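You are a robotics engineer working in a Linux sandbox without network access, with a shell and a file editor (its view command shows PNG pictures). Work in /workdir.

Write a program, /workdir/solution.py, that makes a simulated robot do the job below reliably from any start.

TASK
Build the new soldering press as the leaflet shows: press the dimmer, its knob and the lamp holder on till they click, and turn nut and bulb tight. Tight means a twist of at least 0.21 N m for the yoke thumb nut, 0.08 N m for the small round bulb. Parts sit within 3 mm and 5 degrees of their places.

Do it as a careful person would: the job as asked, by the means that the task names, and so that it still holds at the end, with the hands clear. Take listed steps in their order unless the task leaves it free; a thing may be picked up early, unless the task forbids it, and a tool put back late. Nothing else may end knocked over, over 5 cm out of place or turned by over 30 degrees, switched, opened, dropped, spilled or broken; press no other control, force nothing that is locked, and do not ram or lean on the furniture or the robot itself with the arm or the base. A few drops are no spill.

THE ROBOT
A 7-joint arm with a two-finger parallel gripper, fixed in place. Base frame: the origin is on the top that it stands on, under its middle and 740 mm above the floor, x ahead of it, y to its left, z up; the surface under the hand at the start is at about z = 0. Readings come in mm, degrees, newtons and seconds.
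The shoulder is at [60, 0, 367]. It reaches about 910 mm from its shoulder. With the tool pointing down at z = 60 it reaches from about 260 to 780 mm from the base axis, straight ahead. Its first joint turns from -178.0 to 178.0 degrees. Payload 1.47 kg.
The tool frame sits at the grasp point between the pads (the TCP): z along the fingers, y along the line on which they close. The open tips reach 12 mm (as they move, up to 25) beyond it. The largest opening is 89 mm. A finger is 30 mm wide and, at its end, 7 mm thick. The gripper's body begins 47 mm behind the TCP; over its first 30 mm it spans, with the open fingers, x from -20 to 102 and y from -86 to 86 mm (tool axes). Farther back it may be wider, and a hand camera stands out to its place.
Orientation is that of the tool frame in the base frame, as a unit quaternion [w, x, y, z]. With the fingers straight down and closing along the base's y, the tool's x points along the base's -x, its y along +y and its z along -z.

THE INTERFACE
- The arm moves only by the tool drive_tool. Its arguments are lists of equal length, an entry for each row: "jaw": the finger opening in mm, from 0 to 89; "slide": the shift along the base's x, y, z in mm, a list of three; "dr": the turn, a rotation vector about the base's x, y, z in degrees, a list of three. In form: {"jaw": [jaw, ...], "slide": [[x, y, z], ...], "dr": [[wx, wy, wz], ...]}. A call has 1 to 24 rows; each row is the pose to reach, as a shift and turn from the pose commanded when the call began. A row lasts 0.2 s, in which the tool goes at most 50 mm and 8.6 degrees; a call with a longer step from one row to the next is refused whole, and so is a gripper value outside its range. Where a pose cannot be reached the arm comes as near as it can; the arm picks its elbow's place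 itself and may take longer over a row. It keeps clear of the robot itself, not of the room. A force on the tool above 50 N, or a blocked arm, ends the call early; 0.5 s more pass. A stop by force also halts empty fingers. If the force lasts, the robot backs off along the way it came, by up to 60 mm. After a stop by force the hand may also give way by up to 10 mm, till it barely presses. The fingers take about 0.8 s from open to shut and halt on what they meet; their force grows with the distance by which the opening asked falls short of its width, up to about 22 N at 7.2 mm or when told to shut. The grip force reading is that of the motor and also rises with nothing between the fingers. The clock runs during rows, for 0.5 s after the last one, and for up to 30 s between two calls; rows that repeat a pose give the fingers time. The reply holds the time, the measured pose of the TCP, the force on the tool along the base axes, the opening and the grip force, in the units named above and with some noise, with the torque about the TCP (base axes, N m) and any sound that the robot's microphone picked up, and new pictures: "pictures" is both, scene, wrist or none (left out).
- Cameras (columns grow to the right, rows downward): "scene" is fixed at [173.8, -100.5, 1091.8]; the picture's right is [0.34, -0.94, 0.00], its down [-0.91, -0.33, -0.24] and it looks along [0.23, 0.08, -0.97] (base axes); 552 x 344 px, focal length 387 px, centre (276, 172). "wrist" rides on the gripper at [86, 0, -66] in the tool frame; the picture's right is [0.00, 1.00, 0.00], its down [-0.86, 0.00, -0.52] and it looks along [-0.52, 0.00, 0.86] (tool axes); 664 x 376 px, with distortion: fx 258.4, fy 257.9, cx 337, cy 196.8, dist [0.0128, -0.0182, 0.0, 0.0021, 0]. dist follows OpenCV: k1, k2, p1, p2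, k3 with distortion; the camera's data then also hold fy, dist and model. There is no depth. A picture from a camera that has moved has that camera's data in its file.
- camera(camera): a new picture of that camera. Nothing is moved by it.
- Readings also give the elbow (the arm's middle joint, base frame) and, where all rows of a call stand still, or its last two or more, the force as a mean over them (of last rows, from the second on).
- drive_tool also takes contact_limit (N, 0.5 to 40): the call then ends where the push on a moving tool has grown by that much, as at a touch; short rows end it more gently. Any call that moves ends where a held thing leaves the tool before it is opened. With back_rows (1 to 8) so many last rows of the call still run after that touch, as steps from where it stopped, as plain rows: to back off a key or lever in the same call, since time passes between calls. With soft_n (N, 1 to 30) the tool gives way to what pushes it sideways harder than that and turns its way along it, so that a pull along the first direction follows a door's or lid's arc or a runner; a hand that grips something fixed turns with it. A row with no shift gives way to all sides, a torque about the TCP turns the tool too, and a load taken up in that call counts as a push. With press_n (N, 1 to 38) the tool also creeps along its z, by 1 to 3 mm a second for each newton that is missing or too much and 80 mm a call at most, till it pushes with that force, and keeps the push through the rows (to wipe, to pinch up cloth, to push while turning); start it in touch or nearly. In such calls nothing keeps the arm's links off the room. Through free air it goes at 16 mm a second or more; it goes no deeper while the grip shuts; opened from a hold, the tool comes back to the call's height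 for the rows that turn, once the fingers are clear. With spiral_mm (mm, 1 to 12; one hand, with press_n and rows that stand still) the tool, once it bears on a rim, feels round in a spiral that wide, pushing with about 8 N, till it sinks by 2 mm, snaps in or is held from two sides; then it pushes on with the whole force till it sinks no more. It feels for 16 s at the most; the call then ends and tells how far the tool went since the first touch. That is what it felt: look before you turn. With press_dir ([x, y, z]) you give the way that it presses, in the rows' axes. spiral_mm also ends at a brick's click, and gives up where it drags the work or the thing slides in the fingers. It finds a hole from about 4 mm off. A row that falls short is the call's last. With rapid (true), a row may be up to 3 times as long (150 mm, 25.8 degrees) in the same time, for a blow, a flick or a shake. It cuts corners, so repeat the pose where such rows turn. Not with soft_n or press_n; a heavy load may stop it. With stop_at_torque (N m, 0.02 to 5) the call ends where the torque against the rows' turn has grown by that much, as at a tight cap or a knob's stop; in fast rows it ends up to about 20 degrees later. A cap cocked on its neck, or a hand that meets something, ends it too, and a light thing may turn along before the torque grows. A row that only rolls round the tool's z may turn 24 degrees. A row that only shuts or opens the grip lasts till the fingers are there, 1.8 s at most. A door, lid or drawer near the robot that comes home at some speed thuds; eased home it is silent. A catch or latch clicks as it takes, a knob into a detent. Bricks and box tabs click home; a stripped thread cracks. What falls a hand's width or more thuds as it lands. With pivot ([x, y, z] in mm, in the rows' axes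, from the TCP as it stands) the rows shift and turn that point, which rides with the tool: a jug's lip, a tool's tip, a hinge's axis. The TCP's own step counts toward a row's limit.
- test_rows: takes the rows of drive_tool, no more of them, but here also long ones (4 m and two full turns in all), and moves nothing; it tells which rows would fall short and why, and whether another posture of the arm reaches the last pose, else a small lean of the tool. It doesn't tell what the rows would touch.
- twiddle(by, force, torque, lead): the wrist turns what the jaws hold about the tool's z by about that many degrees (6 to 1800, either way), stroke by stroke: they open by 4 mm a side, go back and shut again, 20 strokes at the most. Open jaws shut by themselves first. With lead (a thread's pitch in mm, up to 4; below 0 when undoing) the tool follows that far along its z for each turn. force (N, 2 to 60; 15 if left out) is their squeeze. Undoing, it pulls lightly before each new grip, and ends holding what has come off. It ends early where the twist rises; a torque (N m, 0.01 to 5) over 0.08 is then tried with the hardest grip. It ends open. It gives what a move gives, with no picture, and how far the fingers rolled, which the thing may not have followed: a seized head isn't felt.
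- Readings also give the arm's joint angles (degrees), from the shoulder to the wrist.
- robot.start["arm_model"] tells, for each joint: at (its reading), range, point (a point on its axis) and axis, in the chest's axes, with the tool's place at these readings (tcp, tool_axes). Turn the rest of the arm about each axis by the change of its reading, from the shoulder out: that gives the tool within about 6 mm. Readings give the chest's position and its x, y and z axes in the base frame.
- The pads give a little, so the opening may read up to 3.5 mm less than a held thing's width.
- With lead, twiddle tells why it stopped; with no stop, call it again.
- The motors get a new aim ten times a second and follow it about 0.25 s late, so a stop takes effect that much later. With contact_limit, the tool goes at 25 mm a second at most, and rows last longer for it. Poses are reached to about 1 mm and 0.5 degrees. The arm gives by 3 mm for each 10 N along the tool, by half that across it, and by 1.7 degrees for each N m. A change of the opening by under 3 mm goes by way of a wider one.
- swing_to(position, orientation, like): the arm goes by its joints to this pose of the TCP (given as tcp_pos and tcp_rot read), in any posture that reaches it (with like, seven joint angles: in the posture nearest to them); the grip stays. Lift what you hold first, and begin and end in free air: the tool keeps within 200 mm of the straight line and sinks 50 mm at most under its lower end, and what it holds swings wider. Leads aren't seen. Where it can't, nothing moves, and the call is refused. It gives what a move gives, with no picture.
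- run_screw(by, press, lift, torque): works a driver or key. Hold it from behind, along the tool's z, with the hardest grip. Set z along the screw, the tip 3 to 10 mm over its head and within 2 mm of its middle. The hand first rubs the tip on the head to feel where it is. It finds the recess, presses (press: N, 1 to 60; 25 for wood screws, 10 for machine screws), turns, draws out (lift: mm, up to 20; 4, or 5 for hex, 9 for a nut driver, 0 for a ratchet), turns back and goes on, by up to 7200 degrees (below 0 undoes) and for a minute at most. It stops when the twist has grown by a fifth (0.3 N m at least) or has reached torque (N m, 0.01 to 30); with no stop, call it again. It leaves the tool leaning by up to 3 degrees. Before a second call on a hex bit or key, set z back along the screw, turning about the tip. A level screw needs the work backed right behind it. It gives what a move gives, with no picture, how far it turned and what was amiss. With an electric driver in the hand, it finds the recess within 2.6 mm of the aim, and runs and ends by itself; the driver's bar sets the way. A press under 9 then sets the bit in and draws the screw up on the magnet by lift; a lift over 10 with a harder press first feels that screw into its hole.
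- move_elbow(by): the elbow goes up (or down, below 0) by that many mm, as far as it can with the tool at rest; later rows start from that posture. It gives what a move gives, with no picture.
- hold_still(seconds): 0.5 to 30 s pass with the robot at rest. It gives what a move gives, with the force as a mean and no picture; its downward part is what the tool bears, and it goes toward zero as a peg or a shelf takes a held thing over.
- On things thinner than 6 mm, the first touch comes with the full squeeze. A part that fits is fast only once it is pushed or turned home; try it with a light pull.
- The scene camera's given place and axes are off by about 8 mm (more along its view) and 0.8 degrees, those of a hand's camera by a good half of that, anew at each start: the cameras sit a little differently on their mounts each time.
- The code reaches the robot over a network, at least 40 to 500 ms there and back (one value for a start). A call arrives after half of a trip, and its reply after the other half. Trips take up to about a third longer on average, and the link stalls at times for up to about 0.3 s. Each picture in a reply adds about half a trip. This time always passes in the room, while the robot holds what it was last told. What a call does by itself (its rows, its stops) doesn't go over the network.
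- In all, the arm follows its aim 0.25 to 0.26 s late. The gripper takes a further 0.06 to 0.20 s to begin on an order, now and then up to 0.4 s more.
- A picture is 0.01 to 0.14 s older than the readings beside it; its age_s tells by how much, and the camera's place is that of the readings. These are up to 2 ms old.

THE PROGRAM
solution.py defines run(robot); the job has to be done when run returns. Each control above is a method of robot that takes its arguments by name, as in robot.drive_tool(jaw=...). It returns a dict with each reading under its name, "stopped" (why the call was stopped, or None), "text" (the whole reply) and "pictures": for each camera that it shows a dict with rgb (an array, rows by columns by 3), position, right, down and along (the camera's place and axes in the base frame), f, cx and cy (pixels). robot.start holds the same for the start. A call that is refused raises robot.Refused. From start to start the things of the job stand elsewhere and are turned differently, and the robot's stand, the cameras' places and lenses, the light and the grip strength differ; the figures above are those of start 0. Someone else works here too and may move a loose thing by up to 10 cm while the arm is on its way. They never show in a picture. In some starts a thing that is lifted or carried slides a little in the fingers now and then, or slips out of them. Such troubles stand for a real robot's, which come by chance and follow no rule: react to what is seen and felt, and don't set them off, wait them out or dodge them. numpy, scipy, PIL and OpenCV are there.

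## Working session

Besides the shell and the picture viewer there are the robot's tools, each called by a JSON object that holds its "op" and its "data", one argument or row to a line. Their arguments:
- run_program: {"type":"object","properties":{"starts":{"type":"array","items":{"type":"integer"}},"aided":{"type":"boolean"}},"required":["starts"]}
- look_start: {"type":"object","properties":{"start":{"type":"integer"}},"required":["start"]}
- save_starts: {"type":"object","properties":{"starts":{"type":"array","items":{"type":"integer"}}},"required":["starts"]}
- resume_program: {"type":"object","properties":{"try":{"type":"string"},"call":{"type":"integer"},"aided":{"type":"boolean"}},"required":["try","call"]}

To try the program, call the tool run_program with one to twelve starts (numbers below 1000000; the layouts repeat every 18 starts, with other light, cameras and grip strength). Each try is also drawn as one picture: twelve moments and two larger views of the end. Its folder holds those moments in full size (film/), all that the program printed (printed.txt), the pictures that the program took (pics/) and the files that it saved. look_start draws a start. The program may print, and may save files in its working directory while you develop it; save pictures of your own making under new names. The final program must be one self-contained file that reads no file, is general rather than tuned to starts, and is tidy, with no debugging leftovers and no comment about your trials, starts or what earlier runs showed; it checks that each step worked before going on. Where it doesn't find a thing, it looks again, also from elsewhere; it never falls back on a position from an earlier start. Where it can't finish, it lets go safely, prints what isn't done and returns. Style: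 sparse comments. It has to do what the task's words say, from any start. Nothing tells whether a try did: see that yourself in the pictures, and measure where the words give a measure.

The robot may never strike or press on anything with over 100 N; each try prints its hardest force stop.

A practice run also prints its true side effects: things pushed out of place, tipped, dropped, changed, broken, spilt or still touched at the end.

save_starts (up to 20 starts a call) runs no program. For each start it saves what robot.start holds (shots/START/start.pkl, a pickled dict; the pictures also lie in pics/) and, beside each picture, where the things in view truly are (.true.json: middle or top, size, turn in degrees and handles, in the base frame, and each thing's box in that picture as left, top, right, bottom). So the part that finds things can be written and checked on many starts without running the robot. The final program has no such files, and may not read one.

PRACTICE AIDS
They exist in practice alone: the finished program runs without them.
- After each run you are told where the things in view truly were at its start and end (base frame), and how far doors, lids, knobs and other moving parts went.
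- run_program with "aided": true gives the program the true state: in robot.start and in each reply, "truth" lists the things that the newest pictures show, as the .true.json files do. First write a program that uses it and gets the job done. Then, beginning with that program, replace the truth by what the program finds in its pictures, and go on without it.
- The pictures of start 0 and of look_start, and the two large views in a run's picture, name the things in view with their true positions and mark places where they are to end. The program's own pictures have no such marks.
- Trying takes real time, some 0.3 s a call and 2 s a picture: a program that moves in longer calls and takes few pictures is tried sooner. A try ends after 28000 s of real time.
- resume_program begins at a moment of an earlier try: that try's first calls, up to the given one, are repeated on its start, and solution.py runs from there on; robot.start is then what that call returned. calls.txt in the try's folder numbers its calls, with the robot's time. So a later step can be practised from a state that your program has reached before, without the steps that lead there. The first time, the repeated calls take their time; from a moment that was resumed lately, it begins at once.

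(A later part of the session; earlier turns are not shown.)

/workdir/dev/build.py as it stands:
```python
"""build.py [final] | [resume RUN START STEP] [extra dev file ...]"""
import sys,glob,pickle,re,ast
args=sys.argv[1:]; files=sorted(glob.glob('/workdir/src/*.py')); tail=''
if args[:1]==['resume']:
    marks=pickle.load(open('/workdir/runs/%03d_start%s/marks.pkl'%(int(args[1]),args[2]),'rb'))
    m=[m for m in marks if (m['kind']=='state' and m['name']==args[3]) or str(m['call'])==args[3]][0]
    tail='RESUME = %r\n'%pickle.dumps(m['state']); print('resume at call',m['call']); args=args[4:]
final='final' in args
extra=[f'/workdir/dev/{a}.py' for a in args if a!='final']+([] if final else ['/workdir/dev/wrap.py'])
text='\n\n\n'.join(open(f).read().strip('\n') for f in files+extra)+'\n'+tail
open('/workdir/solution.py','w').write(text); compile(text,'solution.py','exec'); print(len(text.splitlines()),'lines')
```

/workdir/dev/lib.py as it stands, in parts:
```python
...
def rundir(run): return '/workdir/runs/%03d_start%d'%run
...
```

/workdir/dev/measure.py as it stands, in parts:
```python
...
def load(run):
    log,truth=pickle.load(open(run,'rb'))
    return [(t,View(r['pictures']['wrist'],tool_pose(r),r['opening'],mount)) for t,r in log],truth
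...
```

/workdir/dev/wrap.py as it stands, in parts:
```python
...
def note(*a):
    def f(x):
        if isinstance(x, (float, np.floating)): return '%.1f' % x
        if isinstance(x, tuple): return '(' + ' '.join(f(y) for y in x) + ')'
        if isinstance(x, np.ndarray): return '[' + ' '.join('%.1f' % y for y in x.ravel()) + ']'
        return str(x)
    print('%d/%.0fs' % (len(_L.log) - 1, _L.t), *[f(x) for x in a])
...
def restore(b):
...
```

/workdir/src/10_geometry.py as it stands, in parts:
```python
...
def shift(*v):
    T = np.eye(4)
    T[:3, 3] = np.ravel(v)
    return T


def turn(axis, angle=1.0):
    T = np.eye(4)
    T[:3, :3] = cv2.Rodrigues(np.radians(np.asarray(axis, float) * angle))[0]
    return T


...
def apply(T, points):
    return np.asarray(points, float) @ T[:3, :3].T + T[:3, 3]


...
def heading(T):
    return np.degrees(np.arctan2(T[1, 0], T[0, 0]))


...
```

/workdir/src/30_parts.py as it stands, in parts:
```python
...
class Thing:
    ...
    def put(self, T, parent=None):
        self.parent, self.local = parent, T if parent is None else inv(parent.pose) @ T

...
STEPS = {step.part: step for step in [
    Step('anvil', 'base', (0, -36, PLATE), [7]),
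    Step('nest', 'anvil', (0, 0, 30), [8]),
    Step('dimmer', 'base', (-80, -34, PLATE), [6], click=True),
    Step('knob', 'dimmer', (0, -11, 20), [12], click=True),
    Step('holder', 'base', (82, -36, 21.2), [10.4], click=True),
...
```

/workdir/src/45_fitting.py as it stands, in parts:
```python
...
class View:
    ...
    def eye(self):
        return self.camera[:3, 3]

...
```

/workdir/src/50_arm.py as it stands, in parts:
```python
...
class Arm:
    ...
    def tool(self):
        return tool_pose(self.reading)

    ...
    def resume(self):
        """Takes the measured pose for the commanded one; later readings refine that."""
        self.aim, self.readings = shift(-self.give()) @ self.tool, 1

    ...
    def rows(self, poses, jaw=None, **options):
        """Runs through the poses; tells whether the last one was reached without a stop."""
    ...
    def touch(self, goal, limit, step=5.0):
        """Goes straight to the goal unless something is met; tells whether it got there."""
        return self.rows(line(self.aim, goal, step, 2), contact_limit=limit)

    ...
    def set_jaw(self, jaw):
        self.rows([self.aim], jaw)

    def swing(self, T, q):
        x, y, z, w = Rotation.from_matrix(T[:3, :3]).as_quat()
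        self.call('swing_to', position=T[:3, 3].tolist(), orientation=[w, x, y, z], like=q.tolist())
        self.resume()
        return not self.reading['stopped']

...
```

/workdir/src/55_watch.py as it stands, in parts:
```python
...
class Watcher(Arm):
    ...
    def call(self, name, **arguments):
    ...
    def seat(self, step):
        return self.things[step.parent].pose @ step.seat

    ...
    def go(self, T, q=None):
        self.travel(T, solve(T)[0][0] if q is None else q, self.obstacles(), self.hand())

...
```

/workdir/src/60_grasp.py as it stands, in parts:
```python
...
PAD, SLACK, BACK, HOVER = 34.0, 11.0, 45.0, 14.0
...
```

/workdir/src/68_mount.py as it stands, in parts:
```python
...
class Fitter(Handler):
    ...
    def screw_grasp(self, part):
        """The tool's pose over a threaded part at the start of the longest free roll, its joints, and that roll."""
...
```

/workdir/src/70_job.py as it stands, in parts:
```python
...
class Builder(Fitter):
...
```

```bash
cd /workdir && cat runs/018_start7/notes.txt | cut -c1-260 | head -60; ls runs/019_start7; cat runs/019_start7/printed.txt | tail -5
```

```text
1/431s settle [0.4 0.2 -0.5] [24.3 14.4 0.2 142.3 0.2 23.3 -125.6] F [0.0 -0.3 -0.5] M [-2.0 1.0 -2.0] 54.1 0.0   (lder 43.0 -2.0 0)
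2/432s settle [0.5 0.3 -0.4] [24.3 14.4 0.2 142.2 0.2 23.3 -125.6] F [0.5 -0.3 0.6] M [-1.0 -1.0 0.0] 54.1 0.0   (lder 43.0 -2.0 0)
3/433s settle [0.6 0.1 -1.8] [24.3 14.6 0.2 142.2 0.2 23.1 -125.6] F [0.4 0.1 -0.1] M [-1.0 1.0 -7.0] 54.1 0.0   (lder 43.0 -2.0 0)
4/434s settle [0.6 0.1 -1.7] [24.3 14.6 0.2 142.2 0.2 23.1 -125.6] F [0.1 0.3 0.0] M [3.0 -3.0 -1.0] 54.1 0.0   (lder 43.0 -2.0 0)
5/435s settle [-0.3 0.1 -1.6] [24.4 14.5 0.2 142.4 0.2 23.0 -125.5] F [-0.2 -0.1 -1.0] M [1.0 0.0 1.0] 54.1 0.0   (lder 43.0 -2.0 0)
6/436s roll [-0.3 0.3 -1.6] [23.3 14.5 1.2 142.4 -0.5 23.0 -130.2] F [0.4 -1.3 0.2] M [0.0 1.0 3.0] 54.1 0.0   (lder 43.0 -2.0 0)
7/437s roll [-0.1 -0.2 -1.7] [22.8 14.5 1.6 142.4 -0.7 23.1 -150.2] F [0.2 -0.7 -0.3] M [2.0 -1.0 1.0] 54.1 0.1   (lder 43.0 -2.0 0)
8/439s near [-0.1 -0.1 -1.8] [22.8 14.5 1.6 142.4 -0.7 23.1 -150.1] F [0.1 0.2 0.1] M [1.0 3.0 1.0] 47.8 0.1   (lder 43.0 -2.0 0)
9/440s shut [-0.1 0.0 -0.5] [22.8 14.3 1.6 142.4 -0.7 23.2 -150.0] F [-0.9 -0.0 1.5] M [0.0 1.0 2.0] 44.8 6.2   (lder 43.0 -2.0 0)
10/441s roll [-0.1 0.0 -0.5] [23.4 14.3 1.1 142.4 -0.4 23.2 -146.6] F [0.0 -0.7 0.3] M [1.0 -1.0 16.0] 44.8 5.7   (lder 43.0 -2.0 0)
11/442s roll [-0.1 0.0 -0.5] [23.9 14.3 0.6 142.4 -0.1 23.2 -143.2] F [0.1 -0.2 -0.3] M [-3.0 1.0 15.0] 44.8 6.7   (lder 43.0 -2.0 0)
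12/443s roll [-0.3 -0.1 -0.5] [24.5 14.3 0.1 142.4 0.2 23.2 -139.7] F [0.5 0.8 -2.2] M [-2.0 1.0 14.0] 44.8 6.3   (lder 43.0 -2.0 0)
13/444s roll [0.0 -0.1 -0.5] [25.1 14.3 -0.5 142.4 0.4 23.2 -136.2] F [0.5 -1.1 -0.3] M [0.0 -1.0 15.0] 44.4 5.5   (lder 43.0 -2.0 0)
14/446s roll [-0.3 -0.1 -0.5] [25.7 14.3 -1.0 142.4 0.7 23.3 -132.7] F [0.5 -0.1 -1.8] M [-2.0 2.0 17.0] 43.8 5.6   (lder 43.0 -2.0 0)
15/447s roll [0.3 -0.2 -0.4] [26.2 14.3 -1.5 142.4 1.0 23.2 -129.4] F [0.0 -0.8 0.6] M [-4.0 -1.0 15.0] 44.6 6.0   (lder 43.0 -2.0 0)
16/448s roll [-0.3 0.0 -0.4] [26.9 14.2 -2.1 142.5 1.1 23.2 -125.7] F [0.1 -0.5 -2.6] M [-1.0 2.0 17.0] 44.8 6.1   (lder 43.0 -2.0 0)
17/449s roll [0.2 -0.2 -0.4] [27.4 14.3 -2.6 142.3 1.4 23.3 -122.2] F [-0.9 -0.9 -0.2] M [-1.0 -4.0 18.0] 44.8 5.9   (lder 43.0 -2.0 0)
18/450s roll [0.2 -0.3 -0.4] [28.0 14.3 -3.2 142.3 1.7 23.3 -118.4] F [-0.3 -0.9 0.4] M [-1.0 -1.0 12.0] 44.5 5.8   (lder 43.0 -2.0 0)
19/451s roll [0.0 -0.2 -0.4] [28.6 14.3 -3.7 142.3 2.0 23.4 -115.0] F [-0.4 0.3 1.1] M [2.0 0.0 17.0] 44.5 5.7   (lder 43.0 -2.0 0)
20/452s roll [-0.2 0.0 -0.4] [29.2 14.3 -4.2 142.3 2.3 23.4 -111.7] F [0.5 0.3 0.0] M [-1.0 0.0 18.0] 44.5 5.9   (lder 43.0 -2.0 0)
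21/453s roll [-0.4 0.1 -0.4] [29.8 14.3 -4.7 142.3 2.7 23.5 -108.3] F [0.9 1.1 -1.8] M [3.0 4.0 17.0] 44.8 6.3   (lder 43.0 -2.0 0)
22/454s roll [0.0 -0.2 -0.3] [30.3 14.4 -5.3 142.3 3.0 23.5 -104.9] F [-0.3 -1.1 0.0] M [0.0 1.0 15.0] 44.8 6.5   (lder 43.0 -2.0 0)
23/455s roll [-0.4 0.1 -0.3] [30.9 14.4 -5.8 142.2 3.3 23.6 -101.4] F [1.5 0.5 -1.0] M [0.0 -3.0 14.0] 44.2 6.4   (lder 43.0 -2.0 0)
24/456s open [0.0 0.2 -0.1] [30.9 14.4 -5.8 142.2 3.3 23.7 -101.0] F [0.0 0.3 -0.2] M [0.0 2.0 5.0] 49.6 0.0   (lder 43.0 -2.0 0)
25/458s side 2.0 [1.3 1.2 -0.3] [30.9 14.6 -5.8 141.8 3.3 23.8 -101.0] F [-0.2 -0.1 -0.1] M [4.0 0.0 3.0] 49.6 0.1   (lder 43.0 -2.0 0)
26/459s side 2.5 [2.4 1.0 -0.4] [30.8 14.8 -5.7 141.6 3.3 23.9 -101.1] F [-0.4 0.1 -0.1] M [2.0 4.0 1.0] 49.6 0.5   (lder 43.0 -2.0 0)
27/460s side 3.0 [2.3 1.6 0.3] [30.9 14.7 -5.7 141.5 3.3 24.1 -101.0] F [-1.2 -0.7 -0.2] M [-2.0 3.0 -3.0] 50.0 0.7   (lder 43.0 -2.0 0)
28/462s side 3.5 [2.5 1.5 0.2] [30.9 14.7 -5.7 141.5 3.3 24.1 -101.0] F [-2.4 -0.3 0.1] M [2.0 8.0 -4.0] 50.0 0.4   (lder 43.0 -2.0 0)
29/463s side 4.0 [2.8 1.6 0.1] [30.9 14.8 -5.7 141.3 3.3 24.3 -100.9] F [-3.4 -1.4 0.4] M [-5.0 6.0 -4.0] 50.5 2.0   (lder 43.0 -2.0 0)
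30/465s side 4.5 [4.5 2.2 0.0] [30.8 15.0 -5.7 141.1 3.3 24.1 -101.0] F [-0.6 -0.3 0.5] M [3.0 1.0 2.0] 49.4 0.1 pop  (lder 45.0 0.0 2)
calls.txt
film
film.png
log.pkl
marks.pkl
notes.txt
pics
printed.txt
solution.py
wall 11849 cpu 270 calls 8258
, right rod, left spacer, right spacer, left spring, right spring, carriage, yoke, nut, guard, iron
```

```bash
cd /workdir && cat > /tmp/a.py <<'EOF'
exec(open('/workdir/dev/lib.py').read())
for s,c in ((7,317),(12,337),(10,333)):
    marks=pickle.load(open(rundir((19,s))+'/marks.pkl','rb'))
    log=pickle.load(open(rundir((19,s))+'/log.pkl','rb'))
    if len(log)>700: log=log[:700]; pickle.dump(log,open(rundir((19,s))+'/log.pkl','wb'))
    for m in marks:
        if m['call']<=c and m['call']>c-90 and m['kind']=='picture':
            th=m['state']['things']; B=th['base'][1]; H=th['holder'][1] if th['holder'][0] is None else B@th['holder'][1]
            print(s,m['call'],apply(B,(82,-36,21.2)),H[:3,3],heading(B).round(2),B[:3,3])
    print([ (t['name'],t['centre'],t['yaw']) for t in log[c][2]['truth']])
    print([ (t['name'],t['centre'],t['yaw']) for t in log[0][2]['truth'] if 'base' in t['name']])
EOF
python /tmp/a.py | cut -c1-700; python - <<'EOF'
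import pickle
log=pickle.load(open('/workdir/runs/019_start7/log.pkl','rb'))
for i in (326,327,328,329,330): print(log[i][1], log[i][2]['text'])
EOF
```

```text
7 240 [429.87 168.1   21.75] [526.71  48.58  -0.2 ] -134.88 [513.22 200.86   0.56]
7 244 [429.87 168.1   21.75] [526.71  48.58  -0.2 ] -134.88 [513.22 200.86   0.56]
7 250 [429.87 168.1   21.75] [526.64  48.77  -0.03] -134.88 [513.22 200.86   0.56]
7 255 [429.87 168.1   21.75] [526.84  49.06   0.01] -134.88 [513.22 200.86   0.56]
7 260 [429.87 168.1   21.75] [431.43 166.73  46.77] -134.88 [513.22 200.86   0.56]
7 272 [429.97 168.56  21.8 ] [429.46 168.26  22.86] -135.04 [513.41 201.07   0.6 ]
7 276 [429.97 168.56  21.8 ] [429.46 168.26  22.86] -135.04 [513.41 201.07   0.6 ]
7 280 [429.97 168.56  21.8 ] [429.84 168.01  22.59] -135.04 [513.41 201.07   0.6 ]
7 285 [429.97 168.56  21.8 ] [429.84 168.01  22.59] -135.04 [513.41 201.07   0.6 ]
7 291 [429.97 168.56  21.8 ] [429.84 168.01  22.59] -135.04 [513.41 201.07   0.6 ]
7 297 [429.97 168.56  21.8 ] [429.84 168.01  22.59] -135.04 [513.41 201.07   0.6 ]
7 302 [429.97 168.56  21.8 ] [429.84 168.01  22.59] -135.04 [513.41 201.07   0.6 ]
7 313 [429.85 168.29  21.86] [429.32 168.28  22.85] -134.95 [513.23 200.93   0.6 ]
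7 317 [429.85 168.29  21.86] [429.32 168.28  22.85] -134.95 [513.23 200.93   0.6 ]
[('pegged anvil', [487.0, 227.0, 39.0], 45.0), ('plug nest', [487.0, 227.0, 56.0], -135.0), ('guide rod', [713.0, 379.0, 103.0], -141.0), ('nylon spacer', [635.0, 477.0, 43.0], -141.0), ('return spring', [672.0, 430.0, 50.0], -141.0), ('guide rod', [669.0, 344.0, 103.0], -141.0), ('nylon spacer', [591.0, 442.0, 43.0], -141.0), ('return spring', [629.0, 395.0, 50.0], -141.0), ('pine carriage', [666.0, 156.0, 17.0], -139.0), ('top yoke', [372.0, 338.0, 6.0], 23.0), ('heat guard', [209.0, 188.0, 16.0], 102.0), ('press iron', [738.0, 303.0, 138.0], -141.0), ('yoke thumb nut', [341.0, 75.0, 8.0], -148.0), ('dimmer unit', [545.0, 282.0, 36.0], -135.0), ('plug-in lamp holder', [429.0, 169.0, 43.0],
[]
12 265 [ 503.21 -171.04   21.45] [ 634.61 -145.35   -0.52] -44.9 [470.52 -87.66   0.27]
12 269 [ 503.21 -171.04   21.45] [ 634.61 -145.35   -0.52] -44.9 [470.52 -87.66   0.27]
12 273 [ 503.21 -171.04   21.45] [ 634.61 -145.35   -0.52] -44.9 [470.52 -87.66   0.27]
12 277 [ 503.21 -171.04   21.45] [ 634.61 -145.35   -0.52] -44.9 [470.52 -87.66   0.27]
12 282 [ 503.21 -171.04   21.45] [ 634.98 -145.52    0.21] -44.9 [470.52 -87.66   0.27]
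12 286 [ 503.21 -171.04   21.45] [ 635.06 -145.53    0.19] -44.9 [470.52 -87.66   0.27]
12 291 [ 503.21 -171.04   21.45] [ 504.12 -171.12   44.39] -44.9 [470.52 -87.66   0.27]
12 297 [ 503.2  -171.22   21.48] [ 502.79 -171.08   22.39] -45.04 [470.73 -87.74   0.35]
12 301 [ 503.2  -171.22   21.48] [ 502.79 -171.08   22.39] -45.04 [470.73 -87.74   0.35]
12 306 [ 503.2  -171.22   21.48] [ 503.31 -171.12   22.5 ] -45.04 [470.73 -87.74   0.35]
12 311 [ 503.2  -171.22   21.48] [ 503.31 -171.12   22.5 ] -45.04 [470.73 -87.74   0.35]
12 317 [ 503.2  -171.22   21.48] [ 503.31 -171.12   22.5 ] -45.04 [470.73 -87.74   0.35]
12 322 [ 503.2  -171.22   21.48] [ 503.31 -171.12   22.5 ] -45.04 [470.73 -87.74   0.35]
12 328 [ 503.2  -171.22   21.48] [ 503.31 -171.12   22.5 ] -45.04 [470.73 -87.74   0.35]
12 333 [ 503.84 -171.41   21.58] [ 503.84 -171.45   22.56] -45.17 [471.53 -87.87   0.45]
12 337 [ 503.84 -171.41   21.58] [ 503.84 -171.45   22.56] -45.17 [471.53 -87.87   0.45]
[('pegged anvil', [445.0, -113.0, 39.0], -45.0), ('plug nest', [445.0, -113.0, 56.0], -45.0), ('guide rod', [338.0, 152.0, 103.0], -36.0), ('nylon spacer', [265.0, 50.0, 43.0], -36.0), ('return spring', [300.0, 99.0, 50.0], -36.0), ('guide rod', [384.0, 119.0, 103.0], -36.0), ('nylon spacer', [311.0, 17.0, 43.0], -36.0), ('return spring', [346.0, 66.0, 50.0], -36.0), ('pine carriage', [609.0, 6.0, 17.0], 160.0), ('top yoke', [440.0, -260.0, 6.0], 127.0), ('heat guard', [677.0, -70.0, 16.0], 131.0), ('press iron', [405.0, 196.0, 138.0], -36.0), ('yoke thumb nut', [377.0, -177.0, 8.0], 147.0), ('dimmer unit', [390.0, -56.0, 36.0], -45.0), ('heat knob', [382.0, -64.0, 49.0], 45.0), ('plug-in la
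[]
10 248 [ 373.01 -234.67   21.57] [ 369.99 -390.27   19.41] -179.96 [ 455.01 -270.58    0.23]
10 253 [ 373.01 -234.67   21.57] [469.31 -46.64  37.16] -179.96 [ 455.01 -270.58    0.23]
10 260 [ 373.01 -234.67   21.57] [470.01 -46.28  20.57] -179.96 [ 455.01 -270.58    0.23]
10 265 [ 373.01 -234.67   21.57] [470.01 -46.28  20.57] -179.96 [ 455.01 -270.58    0.23]
10 271 [ 373.01 -234.67   21.57] [463.95 -43.98  18.42] -179.96 [ 455.01 -270.58    0.23]
10 277 [ 373.01 -234.67   21.57] [464.07 -44.25  18.31] -179.96 [ 455.01 -270.58    0.23]
10 283 [ 373.01 -234.67   21.57] [ 374.2  -236.02   47.35] -179.96 [ 455.01 -270.58    0.23]
10 285 [ 373.55 -235.12   21.83] [ 373.55 -235.56   45.83] 179.89 [ 455.45 -271.23    0.43]
10 292 [ 373.16 -235.24   21.96] [ 373.76 -234.55   23.3 ] -179.98 [ 455.15 -271.16    0.58]
10 296 [ 373.16 -235.24   21.96] [ 373.76 -234.55   23.3 ] -179.98 [ 455.15 -271.16    0.58]
10 299 [ 373.16 -235.24   21.96] [ 372.88 -235.65   22.73] -179.98 [ 455.15 -271.16    0.58]
10 303 [ 373.16 -235.24   21.96] [ 372.88 -235.65   22.73] -179.98 [ 455.15 -271.16    0.58]
10 310 [ 373.16 -235.24   21.96] [ 372.88 -235.65   22.73] -179.98 [ 455.15 -271.16    0.58]
10 318 [ 373.16 -235.24   21.96] [ 372.88 -235.65   22.73] -179.98 [ 455.15 -271.16    0.58]
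10 323 [ 373.16 -235.24   21.96] [ 372.88 -235.65   22.73] -179.98 [ 455.15 -271.16    0.58]
10 329 [ 373.48 -234.91   22.06] [ 373.21 -234.87   22.94] 179.89 [ 455.38 -271.      0.62]
10 333 [ 373.48 -234.91   22.06] [ 373.21 -234.87   22.94] 179.89 [ 455.38 -271.      0.62]
[('pegged anvil', [455.0, -235.0, 39.0], 0.0), ('plug nest', [455.0, -235.0, 56.0], -180.0), ('guide rod', [742.0, -331.0, 103.0], -172.0), ('nylon spacer', [725.0, -207.0, 43.0], -172.0), ('return spring', [733.0, -266.0, 50.0], -172.0), ('guide rod', [686.0, -338.0, 103.0], -172.0), ('nylon spacer', [669.0, -214.0, 43.0], -172.0), ('return spring', [677.0, -274.0, 50.0], -172.0), ('pine carriage', [549.0, -440.0, 17.0], -178.0), ('top yoke', [402.0, -445.0, 6.0], 175.0), ('heat guard', [152.0, -271.0, 16.0], -123.0), ('press iron', [724.0, -409.0, 138.0], -172.0), ('yoke thumb nut', [302.0, -471.0, 8.0], -150.0), ('dimmer unit', [535.0, -236.0, 36.0], 180.0), ('heat knob', [535.0, -225.0, 
[]
{'jaw': [55.6], 'slide': [[-0.09541263041802495, -0.6597993058575753, 0.6588367231625085]], 'dr': [[0.0, 0.0, 0.0]], 'contact_limit': 5} t: 519.0
tcp_pos: [429.8, 168.4, 113.5]
tcp_rot: [0.0, -0.083, 0.997, 0.003]
ft_force: [-0.2, 0.5, 0.1]
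ft_torque: [-0.02, -0.02, -0.01]
opening: 55.8
grasp_force: 0.1
joint angles: [14.9, 13.4, 8.8, 142.4, -4.1, 24.3, -162.2]
elbow: [172.5, 37.6, 640.2]
joints allow a turn about the tool's z of: [360.0, -50.0]
chest position: [0.1, -0.0, 367.0]
chest axes: [[1.0, 0.0, 0.0], [0.0, 1.0, 0.0], [0.0, 0.0, 1.0]]
{'jaw': [48.1], 'slide': [[0.0, 0.0, 0.0]], 'dr': [[0.0, 0.0, 0.0]]} t: 520.2
tcp_pos: [429.8, 168.5, 113.5]
tcp_rot: [-0.001, -0.083, 0.997, -0.001]
ft_force: [0.3, -0.7, 0.4]
mean force: [0.06, 0.26, -0.14]
ft_torque: [-0.01, -0.02, -0.01]
opening: 47.7
grasp_force: 0.0
joint angles: [15.4, 13.5, 8.5, 142.2, -5.0, 24.7, -161.3]
elbow: [171.6, 39.8, 640.2]
joints allow a turn about the tool's z of: [360.0, -50.0]
chest position: [0.1, -0.0, 367.0]
chest axes: [[1.0, 0.0, 0.0], [0.0, 1.0, 0.0], [0.0, 0.0, 1.0]]
{'jaw': [42.4], 'slide': [[0.0, 0.0, 0.0]], 'dr': [[0.0, 0.0, 0.0]]} t: 521.9
tcp_pos: [429.7, 168.3, 113.8]
tcp_rot: [0.0, -0.083, 0.997, 0.0]
ft_force: [0.1, 1.5, 0.6]
mean force: [-0.02, 0.56, 0.05]
ft_torque: [0.04, -0.01, 0.03]
opening: 44.5
grasp_force: 4.0
joint angles: [15.3, 13.4, 8.6, 142.3, -4.8, 24.6, -161.5]
elbow: [171.6, 39.8, 640.2]
joints allow a turn about the tool's z of: [360.0, -50.0]
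chest position: [0.1, -0.0, 367.0]
chest axes: [[1.0, 0.0, 0.0], [0.0, 1.0, 0.0], [0.0, 0.0, 1.0]]
heard: pop
{'position': [429.7, 168.3, 113.8], 'orientation': [np.float64(0.0), np.float64(0.9411235983941714), np.float64(0.33806267546951485), np.float64(0.0)], 'like': [15.3, 13.4, 8.6, 142.3, -4.8, 24.6, -11.5]} t: 525.8
tcp_pos: [429.6, 168.5, 113.6]
tcp_rot: [-0.002, 0.941, 0.338, -0.002]
ft_force: [-1.4, 1.0, -0.6]
ft_torque: [0.03, 0.02, -0.01]
opening: 44.0
grasp_force: 4.8
joint angles: [16.1, 13.4, 7.8, 142.2, -3.7, 24.7, -12.5]
elbow: [174.1, 40.7, 638.3]
chest position: [0.1, -0.0, 367.0]
chest axes: [[1.0, 0.0, 0.0], [0.0, 1.0, 0.0], [0.0, 0.0, 1.0]]
{'seconds': 0.5} t: 527.1
tcp_pos: [429.6, 168.5, 113.6]
tcp_rot: [-0.002, 0.941, 0.339, -0.002]
ft_force: [0.2, 0.1, 0.0]
mean force: [0.02, 0.33, 0.05]
ft_torque: [0.01, 0.0, 0.0]
opening: 44.0
grasp_force: 3.9
joint angles: [16.1, 13.4, 7.8, 142.2, -3.7, 24.7, -12.5]
elbow: [174.1, 40.7, 638.3]
chest position: [0.1, -0.0, 367.0]
chest axes: [[1.0, 0.0, 0.0], [0.0, 1.0, 0.0], [0.0, 0.0, 1.0]]
```

```bash
cd /workdir && cat > dev/exp3.py <<'EOF'
def run(robot):
    b = Builder(robot); restore(b); b.resume(); st = STEPS['bulb']; part = b.parts['bulb']
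    b.width = 44.6
    part.put(b.seat(st) @ shift(7 * Z), b.parts['holder'])
    T, q, stroke = b.screw_grasp(part)
    T[:2, 3] = 429.4, 169.1
    def rep(tag): note(tag, '%.1f' % b.reading['t'], b.tool[:3, 3] - T[:3, 3], b.joints, 'F', '%.2f %.2f %.2f' % tuple(b.force), 'M', np.array(b.reading['ft_torque']) * 100, b.opening, b.reading['grasp_force'], b.reading.get('heard') or '')
    b.set_jaw(56); b.go(T @ shift(-BACK * Z), q); b.touch(T, 4); rep('there')
    for k in range(4): b.rows([b.aim] * 3); rep('still')
    def sw(a, d=(0, 0, 0)):
        b.swing(shift(d) @ T @ turn(Z, a), q + np.eye(7)[6] * a); rep('swing %d' % a)
    for a in (0, 150, 0, 150, 300, 0, 25, 0, 25, 0, 0): sw(a)
    for k in range(3): b.rows([b.aim] * 3); rep('still')
    rng = np.random.default_rng(0)
    for k in range(6): sw(0, (0.15 * k, 0, 0))
    for k in range(6): sw(0, (0, 0.15 * k, 0))
    for k in range(4): sw(0, (0, 0, 0.3 * k))
    sw(0)
    for j in (48, 47, 46, 45.5, 45, 44.5, 44, 43.5, 43): b.rows([b.aim] * 4, j); rep('jaw %.1f' % j)
    b.set_jaw(56); sw(90)
    for j in (48, 47, 46, 45.5, 45, 44.5, 44, 43.5, 43): b.rows([b.aim] * 4, j); rep('jaw %.1f' % j)
    b.set_jaw(56); rep('open')
    b.call('drive_tool', jaw=list(np.linspace(50, 47, 10)), slide=[[0, 0, 0]] * 10, dr=[[0, 0, 0]] * 10); rep('ramp')
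    b.set_jaw(56); rep('open')
EOF
python dev/build.py resume 19 7 317 exp3
```

```text
resume at call 317
2057 lines
```

{"op": "resume_program", "data": {
  "try": "019_start7",
  "call": 317,
  "aided": true
}}

```text
start 7: the program ran to its end; ended at 607 s after 63 calls; force stops 0; side effects: sp bulb is still touched; picture: runs/020_start7/film.png
truly, at the start (base frame, mm): pegged anvil middle [599.0, 78.0, 19.0], turned 145.0 degrees; plug nest middle [293.0, 167.0, 6.0], turned -110.0 degrees; guide rod middle [713.0, 379.0, 103.0], turned -141.0 degrees; nylon spacer middle [635.0, 477.0, 43.0], turned -141.0 degrees; return spring middle [672.0, 430.0, 50.0], turned -141.0 degrees; guide rod middle [669.0, 344.0, 103.0], turned -141.0 degrees; nylon spacer middle [591.0, 442.0, 43.0], turned -141.0 degrees; return spring middle [629.0, 395.0, 50.0], turned -141.0 degrees; pine carriage middle [666.0, 156.0, 17.0], turned -139.0 degrees; top yoke middle [372.0, 338.0, 6.0], turned 23.0 degrees; heat guard middle [209.0, 188.0, 16.0], turned 102.0 degrees; press iron middle [738.0, 303.0, 138.0], turned -141.0 degrees; yoke thumb nut middle [341.0, 75.0, 8.0], turned -148.0 degrees; dimmer unit middle [453.0, 11.0, 16.0], turned -100.0 degrees; heat knob middle [544.0, -18.0, 9.0], turned -79.0 degrees; plug-in lamp holder middle [526.0, 49.0, 21.0], turned 131.0 degrees
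truly, at the end (base frame, mm): pegged anvil middle [493.0, 225.0, 39.0], turned 48.0 degrees; plug nest middle [493.0, 225.0, 56.0], turned -132.0 degrees; guide rod middle [713.0, 379.0, 103.0], turned -141.0 degrees; nylon spacer middle [635.0, 477.0, 43.0], turned -141.0 degrees; return spring middle [672.0, 430.0, 50.0], turned -141.0 degrees; guide rod middle [669.0, 344.0, 103.0], turned -141.0 degrees; nylon spacer middle [591.0, 442.0, 43.0], turned -141.0 degrees; return spring middle [629.0, 395.0, 50.0], turned -141.0 degrees; pine carriage middle [666.0, 156.0, 17.0], turned -139.0 degrees; top yoke middle [372.0, 338.0, 6.0], turned 23.0 degrees; heat guard middle [209.0, 188.0, 16.0], turned 102.0 degrees; press iron middle [738.0, 303.0, 138.0], turned -141.0 degrees; yoke thumb nut middle [341.0, 75.0, 8.0], turned -148.0 degrees; dimmer unit middle [547.0, 283.0, 36.0], turned -132.0 degrees; heat knob middle [482.0, 435.0, 11.0], turned -167.0 degrees; plug-in lamp holder middle [438.0, 163.0, 45.0], turned 169.0 degrees
wall 81 cpu 0 calls 64
 [0.2 0.3 0.2] [23.6 13.4 1.0 142.3 -0.8 24.3 -74.4] F 0.10 -0.05 0.08 M [-2.0 -2.0 -2.0] 55.5 0.0
```

```bash
cd /workdir && cut -c1-220 runs/020_start7/notes.txt; cat runs/020_start7/calls.txt | tail -70 | head -20
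```

```text
5/510s there 509.5 [2.0 -1.6 0.6] [9.8 13.8 13.4 142.1 -7.0 24.5 -159.9] F -0.10 -0.20 0.20 M [-3.0 -1.0 2.0] 56.1 0.0 
6/511s still 510.9 [1.8 -1.4 0.8] [9.8 13.8 13.5 142.2 -6.9 24.5 -159.9] F 0.06 -0.11 0.11 M [1.0 0.0 1.0] 56.1 0.1 
7/512s still 512.2 [1.8 -1.4 0.8] [9.8 13.8 13.5 142.2 -6.9 24.5 -159.9] F 0.13 0.34 -0.01 M [-2.0 0.0 3.0] 56.1 0.1 
8/514s still 513.7 [1.8 -1.4 0.8] [9.8 13.8 13.5 142.2 -6.9 24.5 -159.9] F 0.21 0.08 0.17 M [0.0 2.0 0.0] 56.1 0.0 
9/515s still 515.0 [1.8 -1.4 0.8] [9.8 13.8 13.5 142.2 -6.9 24.5 -159.9] F 0.02 0.08 0.09 M [0.0 -2.0 1.0] 56.1 0.1 
10/516s swing 0 516.3 [0.2 0.0 0.0] [22.8 13.4 1.6 142.3 -0.8 24.3 -164.3] F -0.20 0.40 0.00 M [1.0 0.0 -1.0] 56.1 0.1 
11/520s swing 150 520.2 [0.1 0.3 -0.1] [25.6 13.4 -1.0 142.2 0.6 24.5 -15.4] F -0.40 -0.30 -0.50 M [0.0 1.0 -1.0] 56.1 0.1 
12/524s swing 0 524.1 [0.0 0.4 -0.2] [21.1 13.4 3.3 142.4 -1.6 24.2 -163.6] F 0.20 -0.60 1.00 M [2.0 -1.0 -1.0] 56.1 0.0 
13/528s swing 150 528.0 [0.1 0.4 0.0] [24.4 13.5 0.2 142.2 -0.4 24.4 -14.5] F -0.20 0.10 -0.50 M [0.0 -1.0 1.0] 56.1 0.0 
14/532s HEARD pop in swing_to
14/532s swing 300 531.9 [0.3 0.1 -0.2] [25.4 13.5 -0.7 142.2 0.0 24.4 135.0] F 0.30 -0.30 -0.30 M [0.0 2.0 -3.0] 56.1 0.0 pop
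15/539s swing 0 538.8 [0.1 0.0 -0.2] [22.8 13.4 1.7 142.4 -0.6 24.2 -164.7] F 0.00 0.40 0.80 M [0.0 -1.0 1.0] 56.1 0.0 
16/540s swing 25 540.2 [0.0 0.4 -0.3] [26.3 13.4 -1.6 142.4 1.3 24.1 -140.8] F -0.20 -0.20 -0.80 M [2.0 -2.0 0.0] 56.1 0.1 
17/542s swing 0 541.7 [0.0 0.5 -0.3] [21.4 13.4 3.0 142.4 -1.5 24.2 -164.0] F 0.30 -0.40 -0.20 M [-2.0 2.0 -1.0] 56.1 0.1 
18/543s swing 25 543.2 [0.1 0.1 0.0] [24.9 13.4 -0.3 142.4 0.5 24.2 -140.4] F 0.60 1.00 0.40 M [0.0 0.0 -1.0] 56.1 0.0 
19/545s swing 0 544.7 [0.1 0.1 0.0] [20.0 13.4 4.2 142.4 -2.3 24.2 -163.5] F 0.40 -0.30 -0.20 M [0.0 0.0 0.0] 56.1 0.1 
20/546s swing 0 545.7 [0.1 0.1 0.0] [20.1 13.4 4.2 142.4 -2.2 24.2 -163.5] F -0.10 -0.10 0.70 M [2.0 0.0 0.0] 56.1 0.0 
21/547s still 547.1 [0.1 0.1 0.0] [20.1 13.4 4.2 142.4 -2.2 24.2 -163.5] F 0.04 0.01 -0.11 M [-1.0 -2.0 0.0] 56.1 0.0 
22/548s still 548.5 [0.1 0.1 0.0] [20.1 13.4 4.2 142.4 -2.2 24.2 -163.5] F -0.22 0.01 -0.02 M [2.0 0.0 0.0] 56.1 0.1 
23/550s still 549.9 [0.1 0.1 0.0] [20.1 13.4 4.2 142.4 -2.2 24.2 -163.5] F -0.33 -0.13 -0.22 M [3.0 -3.0 2.0] 56.1 0.0 
24/551s swing 0 550.9 [0.1 0.1 0.0] [20.1 13.4 4.2 142.4 -2.2 24.2 -163.5] F -0.20 -0.20 -0.10 M [3.0 2.0 1.0] 56.1 0.0 
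25/552s swing 0 551.9 [0.1 0.1 0.0] [20.1 13.4 4.2 142.4 -2.2 24.2 -163.5] F 0.90 0.50 -0.10 M [2.0 5.0 0.0] 56.1 0.0 
26/553s swing 0 552.9 [0.1 0.1 0.0] [20.1 13.4 4.2 142.4 -2.2 24.2 -163.5] F -0.40 -0.10 0.20 M [2.0 0.0 -1.0] 56.1 0.1 
27/554s swing 0 553.9 [0.1 0.1 0.0] [20.1 13.4 4.2 142.4 -2.2 24.2 -163.5] F -0.20 -0.50 1.10 M [0.0 3.0 3.0] 56.1 0.1 
28/555s swing 0 554.9 [1.1 -0.1 0.0] [20.0 13.5 4.2 142.2 -2.3 24.3 -163.5] F -0.40 -0.30 0.00 M [1.0 -2.0 -2.0] 56.1 0.3 
29/556s swing 0 555.9 [1.0 0.0 0.0] [20.0 13.5 4.2 142.2 -2.3 24.3 -163.5] F 0.20 0.40 0.20 M [-4.0 2.0 -2.0] 56.1 0.1 
30/557s swing 0 556.9 [-0.1 -0.2 -0.1] [20.0 13.4 4.2 142.4 -2.3 24.2 -163.4] F -0.20 -0.50 -0.30 M [0.0 0.0 -2.0] 56.1 0.5 
31/558s swing 0 557.9 [-0.1 -0.2 -0.1] [20.0 13.4 4.2 142.4 -2.3 24.2 -163.5] F -0.50 -0.30 0.50 M [4.0 0.0 -5.0] 56.1 0.1 
32/559s swing 0 558.9 [-0.1 -0.2 -0.1] [20.0 13.4 4.2 142.4 -2.3 24.2 -163.5] F -0.30 -0.50 -1.00 M [3.0 -1.0 -3.0] 56.1 0.1 
33/560s swing 0 559.9 [-0.1 0.8 -0.1] [20.1 13.5 4.3 142.3 -2.3 24.2 -163.3] F -0.80 0.20 0.30 M [-2.0 1.0 -2.0] 56.1 0.1 
34/561s swing 0 560.9 [-0.1 0.7 -0.1] [20.1 13.5 4.3 142.3 -2.3 24.2 -163.3] F 0.10 0.60 0.60 M [1.0 2.0 -2.0] 56.1 0.3 
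35/562s swing 0 561.9 [-0.1 0.7 -0.1] [20.1 13.5 4.3 142.3 -2.3 24.2 -163.3] F -0.20 0.00 0.20 M [0.0 0.0 3.0] 56.1 0.2 
36/563s swing 0 562.9 [-0.1 -0.1 -0.1] [20.0 13.4 4.2 142.4 -2.3 24.2 -163.5] F 0.20 -0.40 0.00 M [-1.0 1.0 0.0] 56.1 0.0 
37/564s swing 0 563.9 [-0.1 -0.1 0.0] [20.0 13.4 4.2 142.4 -2.3 24.2 -163.5] F 0.00 0.10 0.20 M [2.0 0.0 0.0] 56.1 0.1 
38/565s swing 0 564.9 [0.1 -0.1 0.8] [20.0 13.2 4.3 142.4 -2.2 24.4 -163.5] F -0.80 -0.40 0.30 M [1.0 2.0 -1.0] 56.1 0.1 
39/566s swing 0 565.9 [0.1 -0.1 0.8] [20.0 13.3 4.3 142.4 -2.2 24.4 -163.5] F -0.10 0.80 -0.20 M [0.0 3.0 1.0] 56.1 0.1 
40/567s swing 0 566.9 [0.1 -0.3 -0.2] [20.0 13.4 4.3 142.4 -2.3 24.2 -163.4] F -0.60 -0.50 -0.60 M [2.0 1.0 -2.0] 56.1 0.3 
41/569s jaw 48.0 568.7 [0.1 -0.4 -0.1] [20.0 13.4 4.2 142.4 -2.3 24.2 -163.4] F 0.11 -0.41 -0.12 M [-2.0 -2.0 0.0] 48.1 0.2 
42/570s jaw 47.0 570.3 [0.1 -0.4 -0.1] [20.0 13.4 4.2 142.4 -2.3 24.2 -163.4] F 0.19 -0.30 0.01 M [-2.0 1.0 1.0] 47.3 0.2 
43/572s jaw 46.0 572.4 [0.0 0.3 -0.1] [20.1 13.5 4.2 142.3 -2.4 24.3 -163.2] F 0.06 -0.25 0.10 M [-3.0 1.0 0.0] 45.8 0.4 
44/574s jaw 45.5 574.0 [0.0 0.4 0.0] [20.1 13.5 4.2 142.3 -2.4 24.3 -163.2] F 0.10 -0.34 0.53 M [-3.0 0.0 0.0] 45.8 0.3 
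45/576s jaw 45.0 576.2 [0.1 0.2 0.0] [20.1 13.5 4.2 142.3 -2.5 24.3 -163.1] F -0.04 -0.21 -0.20 M [1.0 -1.0 -2.0] 44.5 0.1 
46/578s jaw 44.5 577.8 [0.0 0.3 0.0] [20.2 13.5 4.2 142.3 -2.5 24.3 -163.1] F -0.05 -0.24 0.56 M [-2.0 0.0 -1.0] 44.5 0.3 
47/579s jaw 44.0 579.4 [0.0 0.3 0.0] [20.1 13.5 4.2 142.3 -2.5 24.3 -163.1] F 0.42 -0.38 0.55 M [1.0 1.0 -2.0] 44.5 0.7 
48/581s jaw 43.5 581.0 [0.1 0.1 0.1] [20.2 13.5 4.2 142.3 -2.5 24.3 -163.1] F 0.05 -0.17 0.37 M [-3.0 -1.0 -1.0] 43.9 0.3 
49/583s jaw 43.0 582.6 [0.1 0.2 0.1] [20.2 13.5 4.2 142.3 -2.5 24.3 -163.1] F -0.04 -0.43 0.51 M [-2.0 2.0 -3.0] 43.9 0.1 
51/586s swing 90 586.5 [-0.1 0.3 -0.1] [23.6 13.5 1.0 142.3 -0.7 24.4 -74.3] F 1.10 0.30 0.10 M [0.0 -3.0 1.0] 55.9 0.4 
52/588s jaw 48.0 588.3 [-0.1 0.4 0.0] [23.6 13.4 1.0 142.3 -0.7 24.3 -74.3] F 0.51 0.02 0.13 M [2.0 1.0 0.0] 48.2 0.3 
53/590s jaw 47.0 589.9 [-0.1 0.5 0.0] [23.6 13.4 1.0 142.3 -0.7 24.3 -74.3] F 0.49 0.21 0.29 M [-1.0 -1.0 -3.0] 47.1 0.4 
54/592s jaw 46.0 591.5 [0.0 0.5 0.1] [23.6 13.4 1.0 142.3 -0.7 24.3 -74.3] F 0.62 0.08 0.27 M [0.0 5.0 1.0] 45.6 0.2 
55/593s jaw 45.5 593.0 [-0.1 0.5 0.0] [23.6 13.4 1.0 142.3 -0.7 24.3 -74.3] F 0.52 0.12 0.55 M [0.0 2.0 2.0] 45.6 0.6 
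56/595s jaw 45.0 594.6 [-0.1 0.5 0.0] [23.6 13.4 1.0 142.3 -0.7 24.3 -74.3] F 0.35 -0.18 0.26 M [1.0 1.0 -1.0] 45.6 0.1 
57/596s jaw 44.5 596.3 [0.1 0.5 0.1] [23.6 13.4 1.0 142.3 -0.8 24.3 -74.3] F 0.43 0.08 0.17 M [2.0 -1.0 1.0] 44.8 0.0 
58/598s jaw 44.0 597.9 [0.0 0.5 0.1] [23.6 13.4 1.0 142.3 -0.8 24.3 -74.3] F 0.57 -0.15 0.57 M [-2.0 -1.0 1.0] 44.8 0.3 
59/600s jaw 43.5 599.5 [0.1 0.5 0.2] [23.6 13.4 1.0 142.3 -0.8 24.3 -74.3] F 0.22 -0.03 0.24 M [-3.0 -2.0 -1.0] 44.4 1.4 
60/601s jaw 43.0 601.3 [0.2 0.5 0.4] [23.6 13.4 1.0 142.2 -0.8 24.4 -74.3] F 0.15 0.00 0.64 M [-1.0 1.0 -1.0] 44.4 3.6 
61/603s open 602.7 [0.2 0.5 0.3] [23.6 13.4 1.0 142.2 -0.8 24.4 -74.3] F -0.01 -0.18 0.20 M [2.0 0.0 0.0] 55.3 0.0 
62/606s ramp 605.9 [0.3 0.3 0.3] [23.6 13.4 1.0 142.3 -0.8 24.3 -74.3] F 0.12 -0.06 0.04 M [-1.0 -4.0 3.0] 47.4 0.5 
63/607s open 607.1 [0.2 0.3 0.2] [23.6 13.4 1.0 142.3 -0.8 24.3 -74.4] F 0.10 -0.05 0.08 M [-2.0 -2.0 -2.0] 55.5 0.0 
311 492.8 s drive_tool
312 494.6 s drive_tool
313 494.9 s camera
314 496.2 s drive_tool
315 498.6 s swing_to
316 499.8 s drive_tool
317 500.1 s camera
318 501.3 s drive_tool
319 502.6 s drive_tool
320 505.7 s swing_to
321 506.9 s drive_tool
322 509.5 s drive_tool
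323 510.9 s drive_tool
324 512.2 s drive_tool
325 513.7 s drive_tool
326 515.0 s drive_tool
327 516.3 s swing_to
328 520.2 s swing_to
329 524.1 s swing_to
330 528.0 s swing_to
```

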